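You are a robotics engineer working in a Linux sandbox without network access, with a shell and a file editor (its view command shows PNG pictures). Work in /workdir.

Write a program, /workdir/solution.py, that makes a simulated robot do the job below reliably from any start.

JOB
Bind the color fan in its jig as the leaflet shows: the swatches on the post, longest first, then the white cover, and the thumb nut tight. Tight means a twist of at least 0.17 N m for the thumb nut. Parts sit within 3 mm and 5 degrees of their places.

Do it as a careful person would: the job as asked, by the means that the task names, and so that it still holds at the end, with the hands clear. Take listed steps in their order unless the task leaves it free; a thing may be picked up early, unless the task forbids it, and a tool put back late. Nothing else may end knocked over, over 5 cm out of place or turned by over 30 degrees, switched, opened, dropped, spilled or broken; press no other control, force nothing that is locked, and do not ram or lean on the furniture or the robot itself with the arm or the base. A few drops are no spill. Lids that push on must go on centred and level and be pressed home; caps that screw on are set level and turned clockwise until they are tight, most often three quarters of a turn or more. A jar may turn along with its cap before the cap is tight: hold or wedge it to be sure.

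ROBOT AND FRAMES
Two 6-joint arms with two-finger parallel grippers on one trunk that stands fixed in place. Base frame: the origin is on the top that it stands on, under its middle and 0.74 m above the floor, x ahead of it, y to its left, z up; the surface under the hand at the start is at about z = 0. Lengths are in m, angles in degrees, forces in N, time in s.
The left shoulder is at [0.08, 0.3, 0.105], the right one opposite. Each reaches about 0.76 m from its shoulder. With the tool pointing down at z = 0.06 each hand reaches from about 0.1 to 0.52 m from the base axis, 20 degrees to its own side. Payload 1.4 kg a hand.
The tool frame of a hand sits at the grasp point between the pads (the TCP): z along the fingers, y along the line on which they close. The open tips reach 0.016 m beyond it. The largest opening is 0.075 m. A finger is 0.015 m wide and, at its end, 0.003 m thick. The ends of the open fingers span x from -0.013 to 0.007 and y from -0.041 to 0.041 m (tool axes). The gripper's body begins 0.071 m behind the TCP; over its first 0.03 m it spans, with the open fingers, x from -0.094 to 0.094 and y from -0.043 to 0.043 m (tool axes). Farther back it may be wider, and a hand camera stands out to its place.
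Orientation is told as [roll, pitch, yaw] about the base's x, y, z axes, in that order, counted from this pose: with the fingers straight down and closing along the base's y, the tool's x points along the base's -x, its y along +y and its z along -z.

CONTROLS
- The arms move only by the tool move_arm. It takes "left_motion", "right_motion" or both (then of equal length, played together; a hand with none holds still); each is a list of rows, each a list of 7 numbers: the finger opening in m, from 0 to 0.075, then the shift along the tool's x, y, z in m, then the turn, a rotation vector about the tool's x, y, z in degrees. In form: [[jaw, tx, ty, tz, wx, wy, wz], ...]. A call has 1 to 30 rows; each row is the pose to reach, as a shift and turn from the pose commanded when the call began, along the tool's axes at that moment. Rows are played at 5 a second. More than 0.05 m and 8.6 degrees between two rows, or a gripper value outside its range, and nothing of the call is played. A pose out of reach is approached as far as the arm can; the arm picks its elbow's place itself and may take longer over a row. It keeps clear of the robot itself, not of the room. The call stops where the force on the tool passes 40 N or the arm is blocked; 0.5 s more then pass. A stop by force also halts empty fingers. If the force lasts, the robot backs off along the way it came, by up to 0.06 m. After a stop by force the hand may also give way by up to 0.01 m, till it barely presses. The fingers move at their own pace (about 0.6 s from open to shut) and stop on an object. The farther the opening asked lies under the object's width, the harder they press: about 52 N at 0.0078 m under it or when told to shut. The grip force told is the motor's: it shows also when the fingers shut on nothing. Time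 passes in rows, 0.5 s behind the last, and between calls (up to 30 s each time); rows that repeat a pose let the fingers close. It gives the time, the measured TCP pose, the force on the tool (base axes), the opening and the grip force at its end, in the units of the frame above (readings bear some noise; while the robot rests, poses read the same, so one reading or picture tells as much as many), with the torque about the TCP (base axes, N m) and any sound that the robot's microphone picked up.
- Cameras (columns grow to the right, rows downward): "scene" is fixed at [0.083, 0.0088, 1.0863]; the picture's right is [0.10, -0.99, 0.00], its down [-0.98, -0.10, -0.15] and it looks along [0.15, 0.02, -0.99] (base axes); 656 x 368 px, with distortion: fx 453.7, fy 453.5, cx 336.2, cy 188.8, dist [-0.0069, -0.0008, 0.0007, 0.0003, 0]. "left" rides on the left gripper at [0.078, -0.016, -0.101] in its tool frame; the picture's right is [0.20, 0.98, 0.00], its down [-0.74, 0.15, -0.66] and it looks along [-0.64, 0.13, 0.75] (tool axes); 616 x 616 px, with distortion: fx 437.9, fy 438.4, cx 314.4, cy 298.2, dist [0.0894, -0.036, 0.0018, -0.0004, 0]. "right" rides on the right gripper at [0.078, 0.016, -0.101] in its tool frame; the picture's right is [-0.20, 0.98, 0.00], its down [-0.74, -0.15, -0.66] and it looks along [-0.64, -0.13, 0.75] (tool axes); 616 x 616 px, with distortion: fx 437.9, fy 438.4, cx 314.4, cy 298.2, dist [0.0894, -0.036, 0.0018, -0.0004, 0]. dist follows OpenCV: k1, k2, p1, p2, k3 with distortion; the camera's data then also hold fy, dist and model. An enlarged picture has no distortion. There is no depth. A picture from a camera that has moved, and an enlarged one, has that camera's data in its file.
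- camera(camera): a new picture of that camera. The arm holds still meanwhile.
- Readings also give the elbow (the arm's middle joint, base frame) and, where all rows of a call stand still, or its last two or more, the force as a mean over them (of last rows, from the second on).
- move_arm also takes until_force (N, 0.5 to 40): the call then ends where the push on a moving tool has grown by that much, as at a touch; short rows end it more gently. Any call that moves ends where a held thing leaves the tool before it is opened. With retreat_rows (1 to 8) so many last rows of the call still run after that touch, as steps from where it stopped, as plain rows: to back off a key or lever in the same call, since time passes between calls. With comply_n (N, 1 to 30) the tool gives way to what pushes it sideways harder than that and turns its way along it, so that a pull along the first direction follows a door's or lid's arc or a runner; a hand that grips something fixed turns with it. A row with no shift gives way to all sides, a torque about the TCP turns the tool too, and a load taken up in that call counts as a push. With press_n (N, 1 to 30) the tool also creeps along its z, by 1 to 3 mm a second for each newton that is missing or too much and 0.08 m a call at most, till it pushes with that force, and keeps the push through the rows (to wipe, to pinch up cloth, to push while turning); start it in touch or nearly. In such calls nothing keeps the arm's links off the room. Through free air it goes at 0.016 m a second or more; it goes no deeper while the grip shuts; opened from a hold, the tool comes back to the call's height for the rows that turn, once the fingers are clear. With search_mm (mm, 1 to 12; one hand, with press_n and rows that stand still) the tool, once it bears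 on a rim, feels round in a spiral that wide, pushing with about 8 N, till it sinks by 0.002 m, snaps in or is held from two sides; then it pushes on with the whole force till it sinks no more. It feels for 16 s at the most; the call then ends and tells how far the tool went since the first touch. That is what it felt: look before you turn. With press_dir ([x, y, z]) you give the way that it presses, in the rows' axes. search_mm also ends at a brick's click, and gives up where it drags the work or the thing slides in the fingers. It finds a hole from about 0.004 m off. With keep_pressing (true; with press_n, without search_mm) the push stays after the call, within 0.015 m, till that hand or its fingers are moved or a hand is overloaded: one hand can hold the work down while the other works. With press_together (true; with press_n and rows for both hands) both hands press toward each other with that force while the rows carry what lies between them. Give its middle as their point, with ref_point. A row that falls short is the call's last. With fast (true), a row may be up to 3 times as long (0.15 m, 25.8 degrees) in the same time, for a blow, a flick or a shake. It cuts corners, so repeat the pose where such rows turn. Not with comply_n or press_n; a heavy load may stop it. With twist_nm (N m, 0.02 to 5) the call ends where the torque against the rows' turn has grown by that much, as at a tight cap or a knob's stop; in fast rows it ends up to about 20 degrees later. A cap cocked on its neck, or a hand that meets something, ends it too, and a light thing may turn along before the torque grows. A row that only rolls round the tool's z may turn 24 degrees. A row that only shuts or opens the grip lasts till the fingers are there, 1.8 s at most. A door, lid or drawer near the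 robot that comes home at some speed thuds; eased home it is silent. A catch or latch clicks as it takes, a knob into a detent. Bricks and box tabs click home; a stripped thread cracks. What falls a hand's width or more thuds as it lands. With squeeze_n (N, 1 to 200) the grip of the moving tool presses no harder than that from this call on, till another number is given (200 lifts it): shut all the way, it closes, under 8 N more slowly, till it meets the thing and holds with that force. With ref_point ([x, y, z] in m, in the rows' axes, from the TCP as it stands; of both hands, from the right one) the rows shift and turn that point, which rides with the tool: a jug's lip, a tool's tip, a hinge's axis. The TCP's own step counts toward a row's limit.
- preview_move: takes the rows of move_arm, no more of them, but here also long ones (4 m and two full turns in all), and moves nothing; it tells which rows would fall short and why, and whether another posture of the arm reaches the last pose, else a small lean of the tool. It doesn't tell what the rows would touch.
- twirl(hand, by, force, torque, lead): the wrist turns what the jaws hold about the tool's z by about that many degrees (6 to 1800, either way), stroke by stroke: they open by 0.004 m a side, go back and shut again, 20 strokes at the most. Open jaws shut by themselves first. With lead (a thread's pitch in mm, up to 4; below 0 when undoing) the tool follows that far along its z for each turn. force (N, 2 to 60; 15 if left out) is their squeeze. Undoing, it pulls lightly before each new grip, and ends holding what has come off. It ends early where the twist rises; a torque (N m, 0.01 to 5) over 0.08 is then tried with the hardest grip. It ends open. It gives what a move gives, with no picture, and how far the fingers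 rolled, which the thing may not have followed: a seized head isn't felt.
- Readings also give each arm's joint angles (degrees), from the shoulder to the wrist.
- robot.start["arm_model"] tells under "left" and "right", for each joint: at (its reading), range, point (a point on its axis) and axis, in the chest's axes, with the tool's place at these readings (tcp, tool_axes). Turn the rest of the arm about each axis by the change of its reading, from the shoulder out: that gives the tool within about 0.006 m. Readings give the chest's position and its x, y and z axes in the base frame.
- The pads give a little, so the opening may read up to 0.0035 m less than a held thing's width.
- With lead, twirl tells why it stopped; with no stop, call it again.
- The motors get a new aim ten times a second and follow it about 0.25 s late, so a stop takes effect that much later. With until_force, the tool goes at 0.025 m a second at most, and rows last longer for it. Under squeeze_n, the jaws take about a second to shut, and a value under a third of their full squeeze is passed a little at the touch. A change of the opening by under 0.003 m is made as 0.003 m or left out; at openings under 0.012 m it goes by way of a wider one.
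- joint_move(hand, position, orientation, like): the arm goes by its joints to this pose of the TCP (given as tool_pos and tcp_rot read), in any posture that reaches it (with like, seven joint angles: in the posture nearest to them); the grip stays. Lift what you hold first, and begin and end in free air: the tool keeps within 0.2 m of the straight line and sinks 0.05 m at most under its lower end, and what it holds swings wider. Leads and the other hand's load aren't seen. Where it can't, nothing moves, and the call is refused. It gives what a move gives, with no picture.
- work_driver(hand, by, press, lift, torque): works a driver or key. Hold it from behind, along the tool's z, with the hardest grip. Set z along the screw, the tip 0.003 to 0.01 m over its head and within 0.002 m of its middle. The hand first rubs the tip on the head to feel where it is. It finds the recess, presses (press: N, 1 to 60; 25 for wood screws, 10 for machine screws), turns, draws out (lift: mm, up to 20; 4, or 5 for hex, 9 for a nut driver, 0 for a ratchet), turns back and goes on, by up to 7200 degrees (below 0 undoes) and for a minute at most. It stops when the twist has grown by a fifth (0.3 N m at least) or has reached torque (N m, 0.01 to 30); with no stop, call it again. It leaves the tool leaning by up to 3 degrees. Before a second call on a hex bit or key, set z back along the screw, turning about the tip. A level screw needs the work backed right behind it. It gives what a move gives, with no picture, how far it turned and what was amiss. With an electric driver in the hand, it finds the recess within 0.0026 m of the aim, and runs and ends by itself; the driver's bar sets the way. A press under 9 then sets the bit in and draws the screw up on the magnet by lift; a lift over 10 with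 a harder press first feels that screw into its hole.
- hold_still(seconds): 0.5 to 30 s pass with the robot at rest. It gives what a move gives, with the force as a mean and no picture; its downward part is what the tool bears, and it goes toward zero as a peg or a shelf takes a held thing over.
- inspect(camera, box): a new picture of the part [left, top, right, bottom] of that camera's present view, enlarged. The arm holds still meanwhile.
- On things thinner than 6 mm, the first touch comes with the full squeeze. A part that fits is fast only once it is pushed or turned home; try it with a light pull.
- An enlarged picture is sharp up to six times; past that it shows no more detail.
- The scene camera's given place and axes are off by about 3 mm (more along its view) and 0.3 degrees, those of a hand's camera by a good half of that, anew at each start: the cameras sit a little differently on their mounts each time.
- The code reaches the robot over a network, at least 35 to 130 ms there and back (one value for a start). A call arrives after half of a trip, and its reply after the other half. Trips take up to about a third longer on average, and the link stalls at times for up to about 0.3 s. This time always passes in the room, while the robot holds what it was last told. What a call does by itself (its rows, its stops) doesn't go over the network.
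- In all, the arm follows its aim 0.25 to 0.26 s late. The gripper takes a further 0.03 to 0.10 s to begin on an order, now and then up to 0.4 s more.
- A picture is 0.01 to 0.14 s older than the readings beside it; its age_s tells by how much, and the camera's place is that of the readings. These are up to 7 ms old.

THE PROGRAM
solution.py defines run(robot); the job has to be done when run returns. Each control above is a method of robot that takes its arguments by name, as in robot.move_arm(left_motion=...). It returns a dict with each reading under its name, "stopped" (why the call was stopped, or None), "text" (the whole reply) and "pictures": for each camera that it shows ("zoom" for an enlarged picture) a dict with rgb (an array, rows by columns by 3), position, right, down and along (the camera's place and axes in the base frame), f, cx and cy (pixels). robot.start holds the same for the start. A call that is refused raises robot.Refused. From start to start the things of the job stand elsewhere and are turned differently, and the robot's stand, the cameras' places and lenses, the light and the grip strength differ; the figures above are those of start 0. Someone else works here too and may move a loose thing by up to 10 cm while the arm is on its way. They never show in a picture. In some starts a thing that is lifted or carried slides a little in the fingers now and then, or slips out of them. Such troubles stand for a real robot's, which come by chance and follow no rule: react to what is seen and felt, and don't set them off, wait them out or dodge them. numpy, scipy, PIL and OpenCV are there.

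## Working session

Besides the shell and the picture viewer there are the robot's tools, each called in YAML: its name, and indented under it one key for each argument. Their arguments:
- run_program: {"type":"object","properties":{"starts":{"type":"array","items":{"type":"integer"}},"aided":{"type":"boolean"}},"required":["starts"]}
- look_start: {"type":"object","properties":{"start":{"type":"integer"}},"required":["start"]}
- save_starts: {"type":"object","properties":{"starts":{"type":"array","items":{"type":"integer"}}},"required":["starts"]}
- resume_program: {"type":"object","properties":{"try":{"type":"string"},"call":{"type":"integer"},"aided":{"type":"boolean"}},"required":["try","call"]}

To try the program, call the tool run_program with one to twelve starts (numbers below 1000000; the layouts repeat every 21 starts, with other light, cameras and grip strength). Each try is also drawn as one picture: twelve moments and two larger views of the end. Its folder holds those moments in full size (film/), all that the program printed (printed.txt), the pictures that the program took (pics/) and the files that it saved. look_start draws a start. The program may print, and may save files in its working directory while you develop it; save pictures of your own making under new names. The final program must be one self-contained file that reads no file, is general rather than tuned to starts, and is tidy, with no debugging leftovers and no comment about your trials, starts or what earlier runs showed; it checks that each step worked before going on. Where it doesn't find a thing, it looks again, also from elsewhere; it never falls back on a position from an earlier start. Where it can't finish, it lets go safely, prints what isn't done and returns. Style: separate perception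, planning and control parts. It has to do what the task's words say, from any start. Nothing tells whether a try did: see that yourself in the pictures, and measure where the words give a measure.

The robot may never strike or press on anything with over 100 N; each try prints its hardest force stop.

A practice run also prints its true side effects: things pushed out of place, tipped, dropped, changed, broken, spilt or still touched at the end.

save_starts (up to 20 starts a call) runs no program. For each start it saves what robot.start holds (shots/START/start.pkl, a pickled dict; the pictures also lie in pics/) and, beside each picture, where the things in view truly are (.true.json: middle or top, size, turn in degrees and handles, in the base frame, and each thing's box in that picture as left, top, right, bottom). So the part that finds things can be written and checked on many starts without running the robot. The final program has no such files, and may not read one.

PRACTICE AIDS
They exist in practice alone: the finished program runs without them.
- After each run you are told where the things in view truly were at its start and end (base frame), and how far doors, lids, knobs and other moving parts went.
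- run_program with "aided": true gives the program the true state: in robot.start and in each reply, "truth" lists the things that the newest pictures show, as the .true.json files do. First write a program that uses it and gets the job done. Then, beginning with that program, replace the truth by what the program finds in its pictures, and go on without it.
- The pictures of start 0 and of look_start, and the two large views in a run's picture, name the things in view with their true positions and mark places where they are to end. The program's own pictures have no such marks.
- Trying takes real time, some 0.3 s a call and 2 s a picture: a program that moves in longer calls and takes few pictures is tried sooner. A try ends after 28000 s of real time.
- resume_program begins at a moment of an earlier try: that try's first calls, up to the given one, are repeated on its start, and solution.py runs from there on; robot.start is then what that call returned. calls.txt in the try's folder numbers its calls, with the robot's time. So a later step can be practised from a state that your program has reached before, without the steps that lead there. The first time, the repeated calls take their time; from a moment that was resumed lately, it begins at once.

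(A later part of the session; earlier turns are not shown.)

```bash
cd /workdir; cat dev/p3_outline.py dev/p3b_map.py
```

```text
# --------------------------------------------------------------------------------------
# Perception: colours and outlines of the things
# --------------------------------------------------------------------------------------

# Hue, its tolerance and the range of saturation, with the table's colour counted as grey.
TINTS = {"red": (0, 11, 0.42, 1.1), "orange": (20, 8, 0.60, 1.1), "yellow": (45, 9, 0.50, 1.1),
         "green": (129, 35, 0.25, 1.1), "blue": (227, 30, 0.35, 1.1),
         "brass": (39, 10, 0.50, 1.1), "glaring brass": (50, 12, 0.24, 1.1), "wood": (30, 11, 0.27, 0.62)}


def ramp(values, middle, width):
    return np.clip(0.5 + (values - middle) / width, 0, 1)


def hsv_of(colours):
    rows = np.ascontiguousarray(colours, np.float32).reshape(-1, 1, 3)
    return np.moveaxis(cv2.cvtColor(rows, cv2.COLOR_RGB2HSV).reshape(colours.shape), -1, 0)


def evidence(name, colours, darkest=0.2):
    """From 0 to 1, how well colours (relative to the table's) suit a named one."""
    hue, saturation, value = hsv_of(colours)
    if name == "white":  # brighter than the table, and less green
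        rosy = np.minimum(colours[..., 0], colours[..., 2]) / np.maximum(colours[..., 1], 0.01) - 1
        return ramp(value + 3 * np.clip(rosy, -0.02, 0.04), 1.2, 0.16) * ramp(-saturation, -0.22, 0.1)
    if name == "black":
        return ramp(-value, -0.65, 0.2) * ramp(-saturation, -0.35, 0.1)
    middle, tolerance, least, most = TINTS[name]
    suits = ramp(-np.abs(wrap(hue - middle)), -tolerance, 0.5 * tolerance) * ramp(value, darkest, 0.1) \
        * ramp(saturation, least, 0.12) * ramp(-saturation, -most, 0.12)
    return np.maximum(suits, evidence("glaring brass", colours, 1.4)) if name == "brass" else suits


def woodiness(colours):
    return (colours[..., 0] - colours[..., 2]) / 100


def greyness(colours):
    return 3 * colours.min(-1) / (colours.max(-1) + 5) + colours.min(-1) / 100


def paleness(colours):
    return 3 * np.log(colours.min(-1) + 10)


def darkness(colours):
    return -2 * np.log(colours.mean(-1) + 5)


def contrast(colours):
    """The measure that best parts the two sides of the edge near the middle of each row."""
    middle = colours.shape[1] // 2
    change = colours[:, middle - 9:middle - 3].mean(1) - colours[:, middle + 4:middle + 10].mean(1)
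    size = np.linalg.norm(change, axis=1, keepdims=True)
    return np.einsum("ijk,ik->ij", colours, unit(change) / np.maximum(size, 35.0))


def fingertip_outline(gap):
    """The edges of the two fingertips that the hand's own camera sees, in the tool's frame."""
    edges = []
    for side in (-1, 1):
        for out, *ends in [(1, (0.0055, 0.0032, 0.014), (0.0062, 0.0048, 0.002)),
                           (-1, (0.004, 0, TIP), (-0.004, 0, TIP)),
                           (-1, (-0.0066, 0, 0.0145), (-0.0195, 0, 0.0))]:
            start, end = (np.array(ends) + gap / 2 * Y) * [1, side, 1]
            edges.append(line_edges("finger", start, end, out * side * Y, darkness, 0.0012))
    return lambda eye, reach: edges


def jig_outline(eye, reach):
    """The edges of the jig's wood: round the plate, the pocket and the screws; and the pins' tops."""
    def sides(xs, y):
        return [(np.array([xs[0], -y, 0]), np.array([xs[0], y, 0]), -X),
                (np.array([xs[1], -y, 0]), np.array([xs[1], y, 0]), X),
                (np.array([xs[0], y, 0]), np.array([xs[1], y, 0]), Y),
                (np.array([xs[0], -y, 0]), np.array([xs[1], -y, 0]), -Y)]

    edges = []
    for start, end, out in sides(PLATE_X, PLATE_Y):
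        height = PLATE_BEVEL if (eye - start) @ out > 0 else PLATE_TOP - PLATE_BEVEL
        ray = unit(np.array([(eye - start) @ out, eye[2] - height]))
        offset = height * Z + PLATE_BEVEL * ((ray[1] - 1) * out - ray[0] * Z)
        edges.append(line_edges("end" if out[0] else "side", start + offset, end + offset, out,
                                woodiness, 0.002 if out[0] else 0.003))
    for start, end, out in sides(POCKET_X, POCKET_Y):
        edges.append(line_edges("pocket", start + POCKET_TOP * Z, end + POCKET_TOP * Z, -out,
                                woodiness, 0.002 if out[0] else 0.004))
    if reach < 0.004:
        edges += [ring_edges("end", at, 0.004, woodiness, inward=True) for at in SCREWS]
    if reach < 0.0015:
        edges += [ring_edges("pin", pin + PIN_TOP * Z, PIN_TOP_RADIUS, contrast) for pin in PINS]
    elif reach < 0.004:
        edges += [ring_edges("pin", pin + PIN_TOP * Z, PIN_TOP_RADIUS, greyness) for pin in PINS]
    return edges


def leaflet_outline(eye, reach):
    """The four edges of the leaflet's face."""
    top, half = np.array([LEAFLET_TOP[0], 0, LEAFLET_TOP[1]]), LEAFLET_WIDTH / 2 * Y
    foot = 0.02 * top
    sides = [(foot - half, foot + half, -top), (top - half, top + half, top),
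             (foot - half, top - half, -Y), (foot + half, top + half, Y)]
    return [line_edges("side", start, end, unit(out), paleness, 0.008) for start, end, out in sides]


def meets_drum(eye, points, drum):
    """Whether the lines from the eye through these points meet a drum that stands on the z axis."""
    rays = points - eye + 1e-9
    nearest = -(rays[:, :2] @ eye[:2]) / np.sum(rays[:, :2] ** 2, 1)
    limits = np.sort((np.array([drum.low, drum.high]) - eye[2]) / rays[:, 2:], 1)
    return np.linalg.norm(eye[:2] + np.clip(nearest, *limits.T)[:, None] * rays[:, :2], axis=1) < drum.radius


def nut_outline(table):
    """The nut's silhouette from any side, found by its colour; from close by also its inner edges.

    From a low angle its flat faces look pale, so that the colour does not tell their edges.
    """
    def tint(colours):
        return evidence(NUT.colour, colours / table, 0.1)

    def outline(eye, reach):
        fine, edges = reach < 0.0015, []
        measure, near = contrast if fine else tint, WHEEL if eye[2] > NUT.foot else COLLAR
        for drum, other, height, face in ((WHEEL, COLLAR, WHEEL.high, Z), (WHEEL, COLLAR, WHEEL.low, -Z),
                                          (COLLAR, WHEEL, COLLAR.low, -Z)):
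            ring = ring_edges("side", height * Z, drum.radius, measure, count=int(drum.radius / 0.00023))
            view = unit(eye - ring.points)
            on_side, on_face = np.sum(view * ring.outward, 1), view @ face
            overlaps = meets_drum(eye, ring.points, other)
            ring = ring._replace(outward=unit(ring.outward + face))
            is_border = ((on_side > 0) != (on_face > 0)) & ~overlaps
            edges.append(some_edges(ring, is_border & (fine | (on_face < 0) | (on_face > 0.45))))
            if fine:
                is_brink = (on_face > 0.08) & np.where(overlaps, drum is near, on_side > 0.18)
                edges.append(some_edges(ring, is_brink)._replace(name="brink"))
        for (drum, other), side in itertools.product(((WHEEL, COLLAR), (COLLAR, WHEEL)), (-1, 1)):
            out = side * unit(np.cross(Z, eye))
            line = line_edges("side", drum.radius * out + drum.low * Z, drum.radius * out + drum.high * Z, out, measure)
            edges.append(some_edges(line, ~meets_drum(eye, line.points, other)))
        for height, face, radius in ((NUT.height, Z, HOLE_RADIUS), (0.0, -Z, COLLAR_BORE)):
            if fine and unit(eye - height * Z) @ face > 0.08:
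                edges.append(ring_edges("hole", height * Z, radius, contrast, True, 24))
        return edges
    return outline


def swatch_outline(part, table):
    """A swatch's silhouette, found by its colour; from close by also its top face and its hole."""
    def tint(colours):
        return paleness(colours) if part.colour == "white" else evidence(part.colour, colours / table, 0.1)

    points, outward = rim_of(part)
    along = np.cross(Z, outward)
    ends = np.abs(outward[:, 0]) > 0.5
    top = points + part.height * Z

    def outline(eye, reach):
        facing = np.sum(unit(eye - points) * outward, 1)
        fine = reach < 0.0015
        rim = Edges("side", np.where(facing[:, None] > 0, points, top), along, outward, contrast if fine else tint)
        edges = [some_edges(rim, ~ends), some_edges(rim, ends)._replace(name="end")]
        if fine:
            edges.append(some_edges(Edges("brink", top, along, outward, contrast), facing > 0.5))
            if unit(eye - part.height * Z)[2] > 0.08:
                edges.append(ring_edges("hole", part.height * Z, HOLE_RADIUS, contrast, True, 24))
        return edges
    return outline


def part_outline(part, table):
    return nut_outline(table) if part is NUT else swatch_outline(part, table)


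def colour_share(picture, part, pose, table):
    """The share of a part that has the part's colour, of what is in view."""
    points, outward = rim_of(part)
    inner = carry(pose, points - 0.004 * outward + (part.foot + part.height) / 2 * Z)
    pixels = picture.pixels(inner)
    seen = picture.shows(pixels) & (inner[:, 2] > 0.02)
    if seen.sum() < 8:
        return 0.0
    colours = picture.colours(pixels[seen]) / table
    if part.colour == "white":
        _, saturation, value = hsv_of(colours)
        return np.mean((saturation < 0.25) & (value > 0.5))
    return evidence(part.colour, colours, 0.1).mean()


# --------------------------------------------------------------------------------------
# Perception: finding things from above
# --------------------------------------------------------------------------------------

class TopView:
    """Pictures laid onto a square of a level plane, in colours relative to the table's."""

    def __init__(self, pictures, tables, centre, reach, pitch):
        self.pitch, self.height = pitch, centre[2]
        self.corner = np.array(centre[:2]) - reach
        steps = np.arange(0, 2 * reach, pitch)
        grid = np.dstack([*np.meshgrid(steps, steps), 0 * np.add.outer(steps, steps)])
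        grid += [*self.corner, self.height]
        self.colours = np.ones(grid.shape, np.float32)
        self.seen = np.zeros(grid.shape[:2], bool)
        for picture, table in zip(pictures, tables):
            points = carry(inverse(picture.pose), grid)
            pixels = picture.pixels(points)
            fresh = picture.shows(pixels) & (points[..., 2] > 0.02) & ~self.seen
            self.colours[fresh] = picture.colours(pixels)[fresh] / table
            self.seen |= fresh

    def cells(self, points):
        return (np.asarray(points)[..., :2] - self.corner) / self.pitch

    def sample(self, layer, points):
        cells = self.cells(points).astype(np.float32).reshape(-1, points.shape[-2], 2)
        found = cv2.remap(layer.astype(np.float32), cells, None, cv2.INTER_LINEAR)
        return found.reshape(points.shape[:-1])

    def ignore(self, points):
        """Count the convex area round these points as not seen."""
        mask = np.ones(self.seen.shape, np.uint8)
        cv2.fillConvexPoly(mask, cv2.convexHull(np.rint(self.cells(points)).astype(np.int32)), 0)
        self.seen &= mask > 0

    def layer(self, name):
        """The evidence for a colour; white is told against the brightness round about."""
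        colours = self.colours
        if name == "white":
            _, saturation, value = hsv_of(colours)
            grey, size = np.float32(self.seen & (saturation < 0.2)), (int(0.12 / self.pitch),) * 2
            usual = (cv2.blur(value * grey, size) + 0.01) / (cv2.blur(grey, size) + 0.01)
            light = cv2.medianBlur(np.clip(100 * np.where(grey, value, usual), 30, 255).astype(np.uint8),
                                   int(0.045 / self.pitch) * 2 + 1)
            colours = colours * (100 / light)[..., None]
        return evidence(name, colours) * self.seen

    def match(self, patches, yaws, within=None):
        """The best place for a pattern of (layer, (x0, x1, y0, y1), weight) rectangles."""
        size = int(max(np.hypot(max(-x0, x1), max(-y0, y1)) for _, (x0, x1, y0, y1), _ in patches)
                   / self.pitch) + 2
        top, left, bottom, right = within or (0, 0, *self.seen.shape)
        x, y = np.meshgrid(*[np.arange(-size, size + 1) * self.pitch] * 2)
        layers = {id(layer): np.pad(layer.astype(np.float32), size)[top:bottom + 2 * size, left:right + 2 * size]
                  for layer, _, _ in patches}
        best = (-np.inf, None)
        for yaw in yaws:
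            cos, sin = np.cos(np.radians(yaw)), np.sin(np.radians(yaw))
            u, v = cos * x + sin * y, cos * y - sin * x
            kernels = dict.fromkeys(layers, 0)
            for layer, (x0, x1, y0, y1), weight in patches:
                inside = ramp(np.minimum(u - x0, x1 - u), 0, self.pitch) \
                    * ramp(np.minimum(v - y0, y1 - v), 0, self.pitch)
                kernels[id(layer)] = kernels[id(layer)] + weight * inside * self.pitch ** 2
            score = sum(cv2.matchTemplate(layers[k], kernels[k].astype(np.float32), cv2.TM_CCORR)
                        for k in layers)
            row, column = np.unravel_index(score.argmax(), score.shape)
            if score[row, column] > best[0]:
                place = self.corner + self.pitch * np.array([left + column, top + row])
                best = (float(score[row, column]), flat((*place, 0), yaw))
        return best

    def blobs(self, layer, area, margin):
        """Windows round the largest patches of a layer."""
        solid = cv2.morphologyEx((layer > 0.5).astype(np.uint8), cv2.MORPH_OPEN, np.ones((3, 3)))
        stats = cv2.connectedComponentsWithStats(solid)[2]
        margin = int(margin / self.pitch)
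        for label in 1 + np.argsort(-stats[1:, 4])[:6]:
            left, top, width, height, count = stats[label]
            if count * self.pitch ** 2 > area:
                yield (max(top - margin, 0), max(left - margin, 0),
                       min(top + height + margin, len(layer)), min(left + width + margin, len(layer)))


def best_of(matches, least):
    score, pose = max(matches, key=lambda match: match[0], default=(-np.inf, None))
    return (score, pose) if score > least else (0.0, None)


def match_anywhere(view, patches, window):
    """Match a pattern that looks the same from both ends, first roughly and then finely."""
    yaw = yaw_of(view.match(patches, np.arange(0, 180, 9), window)[1])
    return view.match(patches, yaw + np.arange(-6, 7, 1.0), window)


def find_part(view, part, shunned):
    """A score and the level pose of a part whose top lies about in the view's plane, away from shunned places."""
    layer = view.layer(part.colour)
    fits = (2 * layer - 1) * view.seen
    x, y = part.length / 2, part.width / 2
    area = part.length * part.width
    if part is NUT:
        gap, band = 0.018, 0.026
        alone = [(layer, (-band, band, -band, band), -0.5 / (band ** 2 - gap ** 2)),
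                 (layer, (-gap, gap, -gap, gap), 0.5 / (band ** 2 - gap ** 2))]
        cores = [(fits, (-0.0095, 0.0095, -half, half), 0.25 / 0.0095 / half) for half in (0.0095, 0.006)]
        matches = [view.match([core] + alone, range(0, 180, 30), window)  # lying flat, or on its rim
< truncated lines 298-330 >
...ray([0, 0, -1, 1]) * POCKET_Y
    area = 4 * x * y
    patches = [(fits, (-x, x, -y, y), 1 / area), (fits, pocket, -1 / area), (black, pocket, 1 / area),
               (wood, (-x - 0.02, x + 0.02, -y - 0.02, y + 0.02), -1 / area),
               (wood, (-x - 0.006, x + 0.006, -y - 0.006, y + 0.006), 1 / area)]
    _, middle = best_of([match_anywhere(view, patches, w) for w in view.blobs(wood, 0.1 * area, 0.03)], 0.3)
    if middle is None:
        return None
    jig = middle @ shift(-np.mean(PLATE_X))
    return max(jig, jig @ END_FOR_END, key=lambda pose: post_score(view, pose))


def post_score(view, jig):
    """How much the back cover's black is broken round the place of the post."""
    points = carry(jig, box_corners(np.arange(-0.011, 0.021, 0.001), np.arange(-0.012, 0.0121, 0.001), (0,)))
    if view.sample(view.seen, points).mean() < 0.9:
        return 0.1
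    value = view.sample(hsv_of(view.colours)[2], points)
    return np.ptp(np.percentile(value, [1, 99])) / np.median(value) - 0.2


def print_votes(picture):
    """From -1 to 1, how much each part of a picture looks like white paper with print on it."""
    light = (picture.rgb / picture.table_colour).min(2) + 0.01
    size = (int(0.02 * picture.focal[0] / np.linalg.norm(picture.pose[:3, 3] - (0.5, 0, 0.1))) * 2 + 1,) * 2
    paper = cv2.morphologyEx(light, cv2.MORPH_CLOSE, np.ones(size))
    ink = cv2.blur(np.minimum(1 - light / paper, 0.3), size)
    printed = ramp(paper, 1.12, 0.2) * ramp(ink, 0.04, 0.03)
    return cv2.blur(np.where(picture.hidden, printed / 2, 2 * printed - 1), size).astype(np.float32)


def find_leaflet(picture):
    """The pose in which the leaflet's face covers the most printed paper."""
    face = box_corners(np.linspace(0.05, 0.95, 8), np.linspace(-0.46, 0.46, 11), (0,))[:, [0, 1, 0]] \
        * (LEAFLET_TOP[0], LEAFLET_WIDTH, LEAFLET_TOP[1])
    front = unit(np.array([-LEAFLET_TOP[1], 0, LEAFLET_TOP[0]]))
    votes = print_votes(picture)
    places = box_corners(np.arange(0.2, 0.8, 0.02), np.arange(-0.6, 0.6, 0.02), (0,))

    def best_at(yaw):
        points = carry(inverse(picture.pose), places[:, None] + carry(turn(Z, yaw), face))
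        facing = np.maximum((picture.pose[:3, 3] - places) @ carry(turn(Z, yaw), front), 0)
        areas = facing[:, None] / np.maximum(points[..., 2], 0.1) ** 3
        scores = np.sum(areas * cv2.remap(votes, picture.pixels(points).astype(np.float32), None, cv2.INTER_LINEAR), 1)
        return scores.max(), flat(places[scores.argmax()], yaw)

    return best_of(map(best_at, range(-80, 81, 3)), -np.inf)[1]


# --------------------------------------------------------------------------------------
# Perception: measuring things
# --------------------------------------------------------------------------------------

ROUGH = (0.018, 0.012, 0.008, 0.005, 0.003, 0.002, 0.001, 0.001)
COARSE = (0.008, 0.005, 0.003, 0.002, 0.001, 0.001)
FINE = (0.003, 0.002, 0.001, 0.0007)


def tiles_of(picture):
    """Regions of the scene camera's picture that, enlarged, show the arms' reach at 0.8 px a millimetre."""
    size = np.array(picture.rgb.shape[1::-1])
    points = carry(inverse(picture.pose), box_corners((0.02, 0.75), (-0.75, 0.55), (0,)))
    pixels = np.clip(picture.pixels(points), 0, size)
    low, high = pixels.min(0), pixels.max(0)
    tile = size / np.clip(800 * points[:, 2].mean() / picture.focal[0], 1, 6)
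    starts = [np.linspace(a, b - width, int(np.ceil((b - a) / width - 0.1))) if b - a > width else [max(0, b - width)]
              for a, b, width in zip(low, high, tile)]
    return [[int(u), int(v), int(u + tile[0]), int(v + tile[1])] for u, v in itertools.product(*starts)]


def measure_mount(picture, mount, gap):
    """The camera's true pose in the tool's frame, from an enlarged picture of the fingertips."""
    fit = fit_outline(picture, fingertip_outline(gap), inverse(mount), spread(0.0015, 0.03, 0.03),
                      (0.004, 0.002, 0.001, 0.0005))
    return inverse(fit.pose) if agreement(fit) > 0.6 else mount


def measure_leaflet(picture):
    """The leaflet's pose from a picture of the scene camera; None if too little of it is seen."""
    guess = inverse(picture.pose) @ find_leaflet(picture)
    fits = [fit_outline(picture, leaflet_outline, guess @ shift(*offset), spread((0.02, 0.02, 0.005), 0.2, 3),
                        (0.025, 0.015, 0.008, 0.004))
            for offset in box_corners((0, -0.03, -0.06, 0.03), 0.04 * np.arange(-3, 4), (0,))]
    fit = max(fits, key=lambda fit: rating(fit, 0.3))
    pose = picture.pose @ fit.pose
    return flat((*pose[:2, 3], 0), yaw_of(pose)) if rating(fit, 0.3) > 25 else None


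def measure_part(picture, part, guess, covariance, reaches=FINE, hidden=None):
    """Fit a part near a guess. Both poses are in the map's frame."""
    outline = part_outline(part, picture.table_colour)
    fit = fit_outline(picture, outline, inverse(picture.pose) @ guess, covariance, reaches, hidden=hidden)
    return fit._replace(pose=picture.pose @ fit.pose)


def measure_nut(picture, guess):
    """Fit the nut near a guess, in whichever way it may lie there."""
    place, from_middle = shift(*carry(guess, middle_of(NUT))), shift(*-middle_of(NUT))
    turns = [(0, 0), (0, 180), *itertools.product(range(0, 360, 30), (50, 90))]
    poses = [guess] + [place @ turn(Z, yaw) @ turn(Y, lean) @ from_middle for yaw, lean in turns]
    fits = sorted((measure_part(picture, NUT, pose, spread(0.008, 8, 4), COARSE) for pose in poses), key=rating)[-4:]
    fits += [measure_part(picture, NUT, pose, spread(0.003, 4, 4), (0.0014, 0.001, 0.001, 0.0007))
             for pose in poses[:3] + [fit.pose for fit in fits]]
    return max(fits, key=rating)


def measure_swatch(picture, part, guess):
    """Fit a swatch near a guess, with its hole at whichever end the picture shows it."""
    fit = measure_part(picture, part, guess, spread(0.008, 8, 4), COARSE)
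    if agreement(fit, "hole") > 0.5:
        return fit
    turned = fit.pose @ shift(part.length - 2 * part.back) @ turn(Z, 180)
    other = measure_part(picture, part, turned, spread(0.008, 8, 4), COARSE)
    return other if agreement(other, "hole") > 0.6 and rating(other) > rating(fit) else fit


def is_plain(picture, part, fit):
    """Whether the picture bears out a fit: the sides, an end or the hole, and the colour."""
    colour = colour_share(picture, part, inverse(picture.pose) @ fit.pose, picture.table_colour)
    if part is NUT:
        return agreement(fit) > 0.65 and colour > 0.6
    return agreement(fit, "side") > 0.55 and max(agreement(fit, "end"), agreement(fit, "hole")) > 0.5 and colour > 0.4


def track_part(picture, part, pose, doubt, reaches=FINE):
    """Fit a part where it is expected, or failing that a little way off. None if it is not seen there."""
    fits = (measure_part(picture, part, pose, *search) for search in ((doubt, reaches), (spread(0.008, 8, 4), COARSE)))
    return next((fit for fit in fits if is_plain(picture, part, fit)), None)


def has_moved(picture, before, after):
    """Whether two poses of a part differ in what a picture tells well: across the view, and in their turn."""
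    across = np.cross(unit(before[:3, 3] - picture.pose[:3, 3]), (after - before)[:3, 3])
    return np.linalg.norm(across) > 0.0006 or gap_between(before, after)[1] > 1.5


def region_round(picture, point, size):
    """A square region of the picture round a point of the map."""
    limit = np.array(picture.rgb.shape[1::-1]) - size
    corner = np.clip(picture.pixels(carry(inverse(picture.pose), point)) - size / 2, 0, limit).astype(int)
    return [*corner.tolist(), *(corner + size).tolist()]


def measure_jig(picture, guess, covariance, stack, reaches=FINE, hidden=None):
    """Fit the jig near a guess; None if too little of it is seen there."""
    bodies = [body_of(part) + part.seat * Z for part in stack]
    fits = []
    for along in reaches[0] * np.array([0, -1, 1, -2, 2]):
        fits.append(fit_outline(picture, jig_outline, inverse(picture.pose) @ guess @ shift(along),
                                covariance, reaches, bodies, hidden))
        if agreement(fits[-1], "end", "pin") > 0.8:
            break
    fit = max(fits, key=lambda fit: agreement(fit, "end", "pin"))
    ends = sum(fit.expected.get(kind, 0) for kind in ("end", "pin"))
    if agreement(fit) < 0.6 or sum(fit.found.values()) < 25 or (ends > 15 and agreement(fit, "end", "pin") < 0.5):
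        return None
    return fit._replace(pose=picture.pose @ fit.pose)


# --------------------------------------------------------------------------------------
# Perception: the map
# --------------------------------------------------------------------------------------

class Map:
    """Where the things were last seen."""

    def __init__(self):
        self.jig = self.leaflet = None
        self.loose = {}   # parts that are not on the post yet, with their poses
        self.rests = {}   # the poses in which swatches lay on the drying rests
        self.stack = []   # parts on the post
        self.false_leads = []  # parts with the places where they were sought in vain
        self.nut_height = POST_TOP  # the least that the nut has had on the post

    @property
    def nut_is_threaded(self):
        return self.nut_height < NUT.seat + 0.004

    def is_on_post(self, part, pose):
        """Whether a part in this pose has the post in its hole."""
        if part is NUT and self.nut_is_threaded:
            return True
        x, y, z = carry(inverse(self.jig), pose[:3, 3])
        return np.hypot(x, y) < 0.006 and z < entry_of(part) and lean_of(pose) < 15

    def add_to_stack(self, part):
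        self.stack.append(part)
        del self.loose[part]

    def give_up_place(self, part):
        self.false_leads.append((part, carry(self.loose.pop(part), middle_of(part))))

    def hide_leaflet(self, picture):
        if self.leaflet is not None:
            picture.hide([carry(self.leaflet, leaflet_body())], 0.01)

    def read_overview(self, pictures):
        """Take in pictures of the scene camera; where they overlap, the earlier ones count."""
        tables = [np.median([picture.table_colour for picture in pictures], 0)] * len(pictures)
        for picture in pictures:
            self.hide_leaflet(picture)
        self.read_view(TopView(pictures, tables, (0.3, 0, 0.015), 0.8, 0.0015))

    def read_picture(self, picture):
        """Take in a picture of a hand's camera."""
        self.hide_leaflet(picture)
        eye, ray = picture.pose[:3, 3], picture.pose[:3, 2]
        centre = eye + ray * eye[2] / max(-ray[2], 0.7)
        self.read_view(TopView([picture], [picture.table_colour], (*centre[:2], 0.015), 0.3, 0.0015))

    def read_view(self, view):
        view.ignore(box_corners((-1, 0.03), (-1, 1), (0,)))  # behind the arms
        if self.jig is None:
            self.jig = find_jig(view)
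        for part in PARTS:
            if part in self.stack:
                continue
            score, pose = self.match(view, part, [place for other, place in self.false_leads if other is part])
            if score > 0.6:
                self.loose[part] = shift(z=(0 if part is NUT else RAIL_TOP) - pose[2, 3]) @ pose
                if part is not NUT:
                    self.rests.setdefault(part, self.loose[part])

    def match(self, view, part, shunned=()):
        """find_part; the search for the nut leaves out the swatches whose colours are like brass."""
        if part is NUT:
            for swatch in (swatch for swatch in SWATCHES if swatch.colour in ("orange", "yellow")):
                pose, margin = (self.jig, 0.008) if swatch in self.stack else (self.loose.get(swatch), 0.022)
                if pose is not None:
                    points, outward = rim_of(swatch)
                    view.ignore(carry(pose, points + margin * outward))
        return find_part(view, part, shunned)

    def locate_jig(self, picture):
        """Fit the jig round its mapped place, as it is mapped and end for end. Gives a Fit or None for each."""
        self.hide_leaflet(picture)
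        middle = carry(self.jig, (np.mean(PLATE_X), 0, POCKET_TOP))
        found = find_jig(TopView([picture], [picture.table_colour], middle, 0.2, 0.0015))
        guesses = [self.jig]
        if found is not None:
            guesses.append(min(found, found @ END_FOR_END, key=lambda pose: gap_between(pose, self.jig)[1]))

        def best_fit(poses, doubt, reaches):
            fits = (measure_jig(picture, pose, doubt, self.stack, reaches) for pose in poses)
            return max(filter(None, fits), key=rating, default=None)

        def polished(fit):
            return fit and best_fit([fit.pose @ shift(x, 0, z) for x in (0, -0.003, 0.003) for z in (0, -0.003, 0.003)],
                                    spread(0.02, 5, 5), FINE)

        return [polished(best_fit([guess @ way for guess in guesses], spread(0.02, 5, 5), ROUGH))
                for way in (np.eye(4), END_FOR_END)]

    def locate(self, picture, part):
        """Look for a part round its last place, lying at any height or leaning. Gives a Fit or None."""
        whole = copy.copy(picture)  # for the fits: a part may lie right at the leaflet's foot
        self.hide_leaflet(picture)
        last = self.loose[part]
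        centre = carry(last, middle_of(part))

        def guesses():
            yield last
            for height in (last[2, 3], 0.0, 0.014, 0.028, 0.042):
                view = TopView([picture], [picture.table_colour], (*centre[:2], height + part.height), 0.18, 0.0012)
                yield self.match(view, part)[1]

        fits = []
        for pose in guesses():
            if pose is not None:
                fit = measure_nut(whole, pose) if part is NUT else measure_swatch(whole, part, pose)
                if is_plain(whole, part, fit):
                    fits.append(fit)
                    if agreement(fit) > 0.9 and agreement(fit, "hole") > 0.5:
                        break
        return max(fits, key=lambda fit: agreement(fit) - gap_between(fit.pose, at_rest(part, fit.pose))[1] / 200,
                   default=None)

    def note_part(self, part, pose):
        """Keep a measured pose. Tells whether the part lies flat on the table or on a rest."""
        rest = at_rest(part, pose)
        height = ((pose - rest) @ shift(*middle_of(part)))[2, 3]
        unmoved = part in self.rests and gap_between(self.rests[part], pose)[0] < 0.008
        support = RAIL_TOP if unmoved or (height > RAIL_TOP / 2 and part is not NUT) else 0.0
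        lies_flat = gap_between(pose, rest)[1] < (12 if part is NUT else 4) and -0.012 < height - support < 0.007 \
            and not self.is_on_post(part, pose)
        if (pose - grounded(part, pose))[2, 3] < 0.003:
            pose = grounded(part, pose)
        self.loose[part] = shift(z=support) @ rest if lies_flat else pose
        if lies_flat and support:
            self.rests[part] = self.loose[part]
        return lies_flat
```

```bash
cd /workdir; cat dev/p2_fit.py; sed -n 295,335p dev/p3_outline.py; cat dev/g1.py
```

```text
# --------------------------------------------------------------------------------------
# Perception: pictures and the fitting of outlines
# --------------------------------------------------------------------------------------

class Picture:
    """A picture with its camera; `hidden` marks the pixels that the robot itself covers."""

    def __init__(self, data):
        self.rgb = np.ascontiguousarray(data["rgb"], np.float32)
        axes = np.array([data["right"], data["down"], data["along"]]).T
        self.pose = frame(Rotation.from_matrix(axes).as_matrix(), data["position"])
        self.focal = np.array([data["f"], data.get("fy", data["f"])])
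        self.centre = np.array([data["cx"], data["cy"]])
        self.dist = data.get("dist")
        self.hidden = np.zeros(self.rgb.shape[:2], np.uint8)

    def pixels(self, points):
        """Where points, given in the camera's frame, appear."""
        xy = points[..., :2] / np.maximum(points[..., 2:], 1e-3)
        if self.dist is not None:
            k1, k2, p1, p2, k3 = self.dist
            x, y = xy[..., 0], xy[..., 1]
            r2 = np.minimum(x * x + y * y, 1.5)
            gain = 1 + r2 * (k1 + r2 * (k2 + r2 * k3))
            xy = np.stack([x * gain + 2 * p1 * x * y + p2 * (r2 + 2 * x * x),
                           y * gain + p1 * (r2 + 2 * y * y) + 2 * p2 * x * y], -1)
        return np.clip(xy * self.focal + self.centre, -2e4, 2e4)

    def colours(self, pixels):
        grid = pixels.reshape(len(pixels), -1, 2).astype(np.float32)
        found = cv2.remap(self.rgb, grid, None, cv2.INTER_LINEAR, borderMode=cv2.BORDER_REPLICATE)
        return found.reshape(pixels.shape[:-1] + (3,))

    def shows(self, pixels, hidden=None):
        hidden = self.hidden if hidden is None else hidden
        u, v = np.moveaxis(np.rint(pixels).astype(int), -1, 0)
        height, width = hidden.shape
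        inside = (u >= 1) & (v >= 1) & (u < width - 1) & (v < height - 1)
        return inside & (hidden[np.clip(v, 0, height - 1), np.clip(u, 0, width - 1)] == 0)

    def table_colour(self):
        """The middle one of the picture's greyish colours."""
        colours = self.rgb[::4, ::4][self.hidden[::4, ::4] == 0]
        high, low = colours.max(1), colours.min(1)
        grey = colours[(high > 50) & (low > 0.66 * high)]
        return np.median(grey, 0) if len(grey) > 100 else np.full(3, 128.0)

    def hide(self, bodies, margin):
        """Mark convex bodies, given in the map's frame, as hidden."""
        self.hidden = self.covered_by([carry(inverse(self.pose), b) for b in bodies], margin)

    def covered_by(self, bodies, margin=0.0):
        """`hidden` with convex bodies added, each given by points in the camera's frame."""
        mask = self.hidden.copy()
        for body in bodies:
            body = body[body[:, 2] > 0.01]
            if len(body) < 3:
                continue
            hull = cv2.convexHull(np.rint(self.pixels(body)).astype(np.int32))
            cv2.fillConvexPoly(mask, hull, 1)
            width = int(2 * margin * self.focal[0] / body[:, 2].mean())
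            if width:
                cv2.polylines(mask, [hull], True, 1, min(width, 200))
        return mask


# Points on edges, with the edge's direction and the way from the inside to the outside.
# `measure` turns colours into a number that falls by about one across such an edge.
Edges = namedtuple("Edges", "name points along outward measure")
Fit = namedtuple("Fit", "pose covariance found expected")


def ring_edges(name, centre, radius, measure, inward=False, count=16):
    outward = circle(1.0, count)
    return Edges(name, centre + radius * outward, np.cross(Z, outward),
                 -outward if inward else outward, measure)


def line_edges(name, start, end, outward, measure, pitch=0.002):
    start, end = np.array(start, float), np.array(end, float)
    count = max(2, int(np.linalg.norm(end - start) / pitch + 0.3))
    points = start + (np.arange(count)[:, None] + 0.5) / count * (end - start)
    return Edges(name, points, np.tile(unit(end - start), (count, 1)),
                 np.tile(outward, (count, 1)), measure)


def some_edges(edges, keep):
    return edges._replace(points=edges.points[keep], along=edges.along[keep],
                          outward=edges.outward[keep])


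def trace_edges(picture, pose, edges, reach, hidden):
    """Search across each edge point, `reach` metres to either side, for the edge in the picture.

    Returns the points in view, the edge's pixels, its normals and which were found.
    """
    points = carry(pose, edges.points)
    pixels = picture.pixels(points)
    along = unit(picture.pixels(carry(pose, edges.points + 1e-4 * edges.along)) - pixels)
    normal = along[:, ::-1] * [1, -1]
    outward = picture.pixels(carry(pose, edges.points + 1e-4 * edges.outward)) - pixels
    normal *= np.where(np.sum(normal * outward, 1) < 0, -1, 1)[:, None]
    seen = (points[:, 2] > 0.02) & picture.shows(pixels + 4 * normal, hidden) \
        & picture.shows(pixels - 4 * normal, hidden)
    if not seen.any():
        return None
    pixels, along, normal = pixels[seen], along[seen], normal[seen]
    width = np.clip(reach * picture.focal[0] / points[seen, 2], 1.5, 60)[:, None]
    steps = np.arange(-np.ceil(width.max()) - 4, np.ceil(width.max()) + 4.1, 0.5)
    across = pixels[:, None] + steps[:, None] * normal[:, None]
    colours = np.mean([picture.colours(across + k * along[:, None]) for k in (-1.5, 0, 1.5)], 0)
    offsets = np.arange(-3, 3.1, 0.5)
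    kernel = -offsets * np.exp(-0.5 * (offsets / 1.2) ** 2)
    kernel /= kernel[kernel > 0].sum()
    fall = cv2.filter2D(edges.measure(colours).astype(np.float32), -1, kernel[None],
                        borderType=cv2.BORDER_REPLICATE)
    peak = np.zeros(fall.shape, bool)
    peak[:, 1:-1] = (fall[:, 1:-1] >= fall[:, :-2]) & (fall[:, 1:-1] > fall[:, 2:])
    usable = peak & (np.abs(steps) <= width) & picture.shows(across, hidden)
    rating = np.where(usable, fall * np.exp(-0.5 * (steps / width) ** 2), 0)
    best = np.clip(rating.argmax(1), 1, len(steps) - 2)
    rows = np.arange(len(best))
    before, top, after = (fall[rows, best + k] for k in (-1, 0, 1))
    fine = 0.25 * (before - after) / np.minimum(before - 2 * top + after, -1e-6)
    where = steps[best] + np.clip(fine, -0.5, 0.5)
    found = (rating[rows, best] > 0) & (top > 0.15)
    return edges.points[seen], pixels + where[:, None] * normal, normal, found


def fit_outline(picture, outline, prior, covariance, reaches, bodies=(), hidden=None, start=None):
    """The pose of a thing in the camera's frame that lays its edges on those in the picture.

    `outline(eye, reach)` gives the edges as seen from the point `eye` of the thing's frame;
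    `bodies` are convex bodies in that frame which hide some of them.
    """
    pose = prior if start is None else start
    belief = np.linalg.inv(covariance)
    result = Fit(pose, covariance, {}, {})
    for reach in reaches:
        mask = picture.covered_by([carry(pose, body) for body in bodies], 0.0007)
        if hidden is not None:
            mask |= hidden
        traced = [(edges.name, trace_edges(picture, pose, edges, reach, mask))
                  for edges in outline(inverse(pose)[:3, 3], reach) if len(edges.points)]
        traced = [(name, trace) for name, trace in traced if trace is not None]
        if not traced:
            break
        names = np.concatenate([[name] * len(trace[0]) for name, trace in traced])
        points, pixels, normal, found = (np.concatenate(c) for c in zip(*[t for _, t in traced]))
        per_metre = picture.focal[0] / carry(pose, points)[:, 2]

        def misses(guess):
            return np.sum((picture.pixels(carry(guess, points)) - pixels) * normal, 1)

        for share in (1.0, 0.6, 0.4, 0.3, 0.25):
            miss = misses(pose)
            slopes = np.array([misses(pose @ from_step(s * 1e-5)) - miss
                               for s in np.eye(6)]).T / 1e-5
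            scale = np.maximum(share * reach * per_metre, 0.7)
            weight = found / (1 + (miss / scale) ** 2) ** 2 / np.maximum(0.5 * scale, 1.0) ** 2
            knowledge = belief + slopes.T @ (slopes * weight[:, None])
            pull = belief @ to_step(inverse(prior) @ pose) + slopes.T @ (weight * miss)
            pose = pose @ from_step(-np.linalg.solve(knowledge, pull))
        good = found & (np.abs(misses(pose)) < np.maximum(0.0004 * per_metre, 1.0))
        kinds = sorted(set(names))
        result = Fit(pose, np.linalg.inv(knowledge),
                     {kind: int(good[names == kind].sum()) for kind in kinds},
                     {kind: int((names == kind).sum()) for kind in kinds})
    return result


def agreement(fit, *kinds):
    """The share of the expected edge points that were found where the fit puts them."""
    kinds = kinds or fit.expected
    return sum(fit.found.get(k, 0) for k in kinds) / max(1, sum(fit.expected.get(k, 0) for k in kinds))


def rating(fit, par=0.6):
    """By how many the edge points that were found exceed a share of the expected ones."""
    return sum(fit.found.values()) - par * sum(fit.expected.values())


                 (layer, (-gap, gap, -gap, gap), 0.5 / (band ** 2 - gap ** 2))]
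        cores = [(fits, (-0.0095, 0.0095, -half, half), 0.25 / 0.0095 / half) for half in (0.0095, 0.006)]
        matches = [view.match([core] + alone, range(0, 180, 30), window)  # lying flat, or on its rim
                   for core in cores for window in view.blobs(layer, 0.25 * area, 0.01)]
    else:
        patches = [(fits, (-x, x, -y, y), 1 / area),
                   (layer, (-x - 0.012, x + 0.012, -y - 0.012, y + 0.012), -1 / area),
                   (layer, (-x - 0.002, x + 0.002, -y - 0.002, y + 0.002), 1 / area)]
        matches = [match_anywhere(view, patches, w) for w in view.blobs(layer, 0.15 * area, 0.04)]
    score, middle = best_of([(score, pose) for score, pose in matches
                             if all(np.linalg.norm(pose[:2, 3] - place[:2]) > 0.015 for place in shunned)], 0.3)
    if middle is None:
        return 0.0, None
    poses = [middle @ turn(Z, yaw) @ shift(part.back - x, 0, view.height - part.height)
             for yaw in (0, 180)]
    return score, max(poses, key=lambda pose: hole_score(view, layer, pose))


def hole_score(view, layer, pose):
    """How much a spot near the pose's origin looks like a hole; 0.3 where it is not seen."""
    centres = carry(pose, box_corners(np.arange(-0.004, 0.0041, 0.001), (-0.002, 0, 0.002), (0,)))
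    if view.sample(view.seen, centres).min() < 0.5:
        return 0.3
    shade = layer * ramp(hsv_of(view.colours)[2] / np.median(
        view.sample(hsv_of(view.colours)[2], centres[:, None] + circle(0.008))), 0.7, 0.4)
    ring = view.sample(shade, centres[:, None] + circle(0.007))
    core = view.sample(shade, centres[:, None] + circle(0.0015, 6))
    return (np.percentile(ring, 15, axis=1) - core.mean(1)).max()


def find_jig(view):
    """The jig's pose, from a view at the height of its pocket; None if it is not seen."""
    wood, black = view.layer("wood"), view.layer("black")
    fits = (2 * wood - 1) * view.seen
    x, y = np.ptp(PLATE_X) / 2, PLATE_Y
    pocket = np.array([-1, 1, 0, 0]) * np.ptp(POCKET_X) / 2 + np.array([0, 0, -1, 1]) * POCKET_Y
    area = 4 * x * y
    patches = [(fits, (-x, x, -y, y), 1 / area), (fits, pocket, -1 / area), (black, pocket, 1 / area),
               (wood, (-x - 0.02, x + 0.02, -y - 0.02, y + 0.02), -1 / area),
               (wood, (-x - 0.006, x + 0.006, -y - 0.006, y + 0.006), 1 / area)]
    _, middle = best_of([match_anywhere(view, patches, w) for w in view.blobs(wood, 0.1 * area, 0.03)], 0.3)
import sys,json,cv2,numpy as np
sys.path.insert(0,'/workdir')
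exec(open('/workdir/dev/final_055.py').read())
def load(d,n):
    j=json.load(open(f'{d}/{n}.json')); j['rgb']=cv2.imread(f'{d}/{n}.png')[...,::-1]; return Picture(j)
if __name__=='__main__':
    d='/workdir/runs/055_start304/pics'
    for n,pts in (('063_left',dict(orange=[(335,90),(320,180),(300,260)],yellow=[(20,170),(50,230)],blue=[(160,170)],red=[(280,370)],wood=[(240,160)])),('256_left',dict(orange=[(370,80),(320,220)],yellow=[(20,120),(40,190)])),('059_left',dict(red=[(370,100),(310,220)],wood=[(250,150)]))):
        p=load(d,n); print(n,'table',p.table_colour)
        for k,ps in pts.items():
            for u,v in ps:
                c=p.rgb[v-2:v+3,u-2:u+3].mean((0,1)); r=(c/p.table_colour)[None]
                print('  ',k,c.round(),np.round(hsv_of(r),2).ravel(),evidence(k,r).round(2))
```

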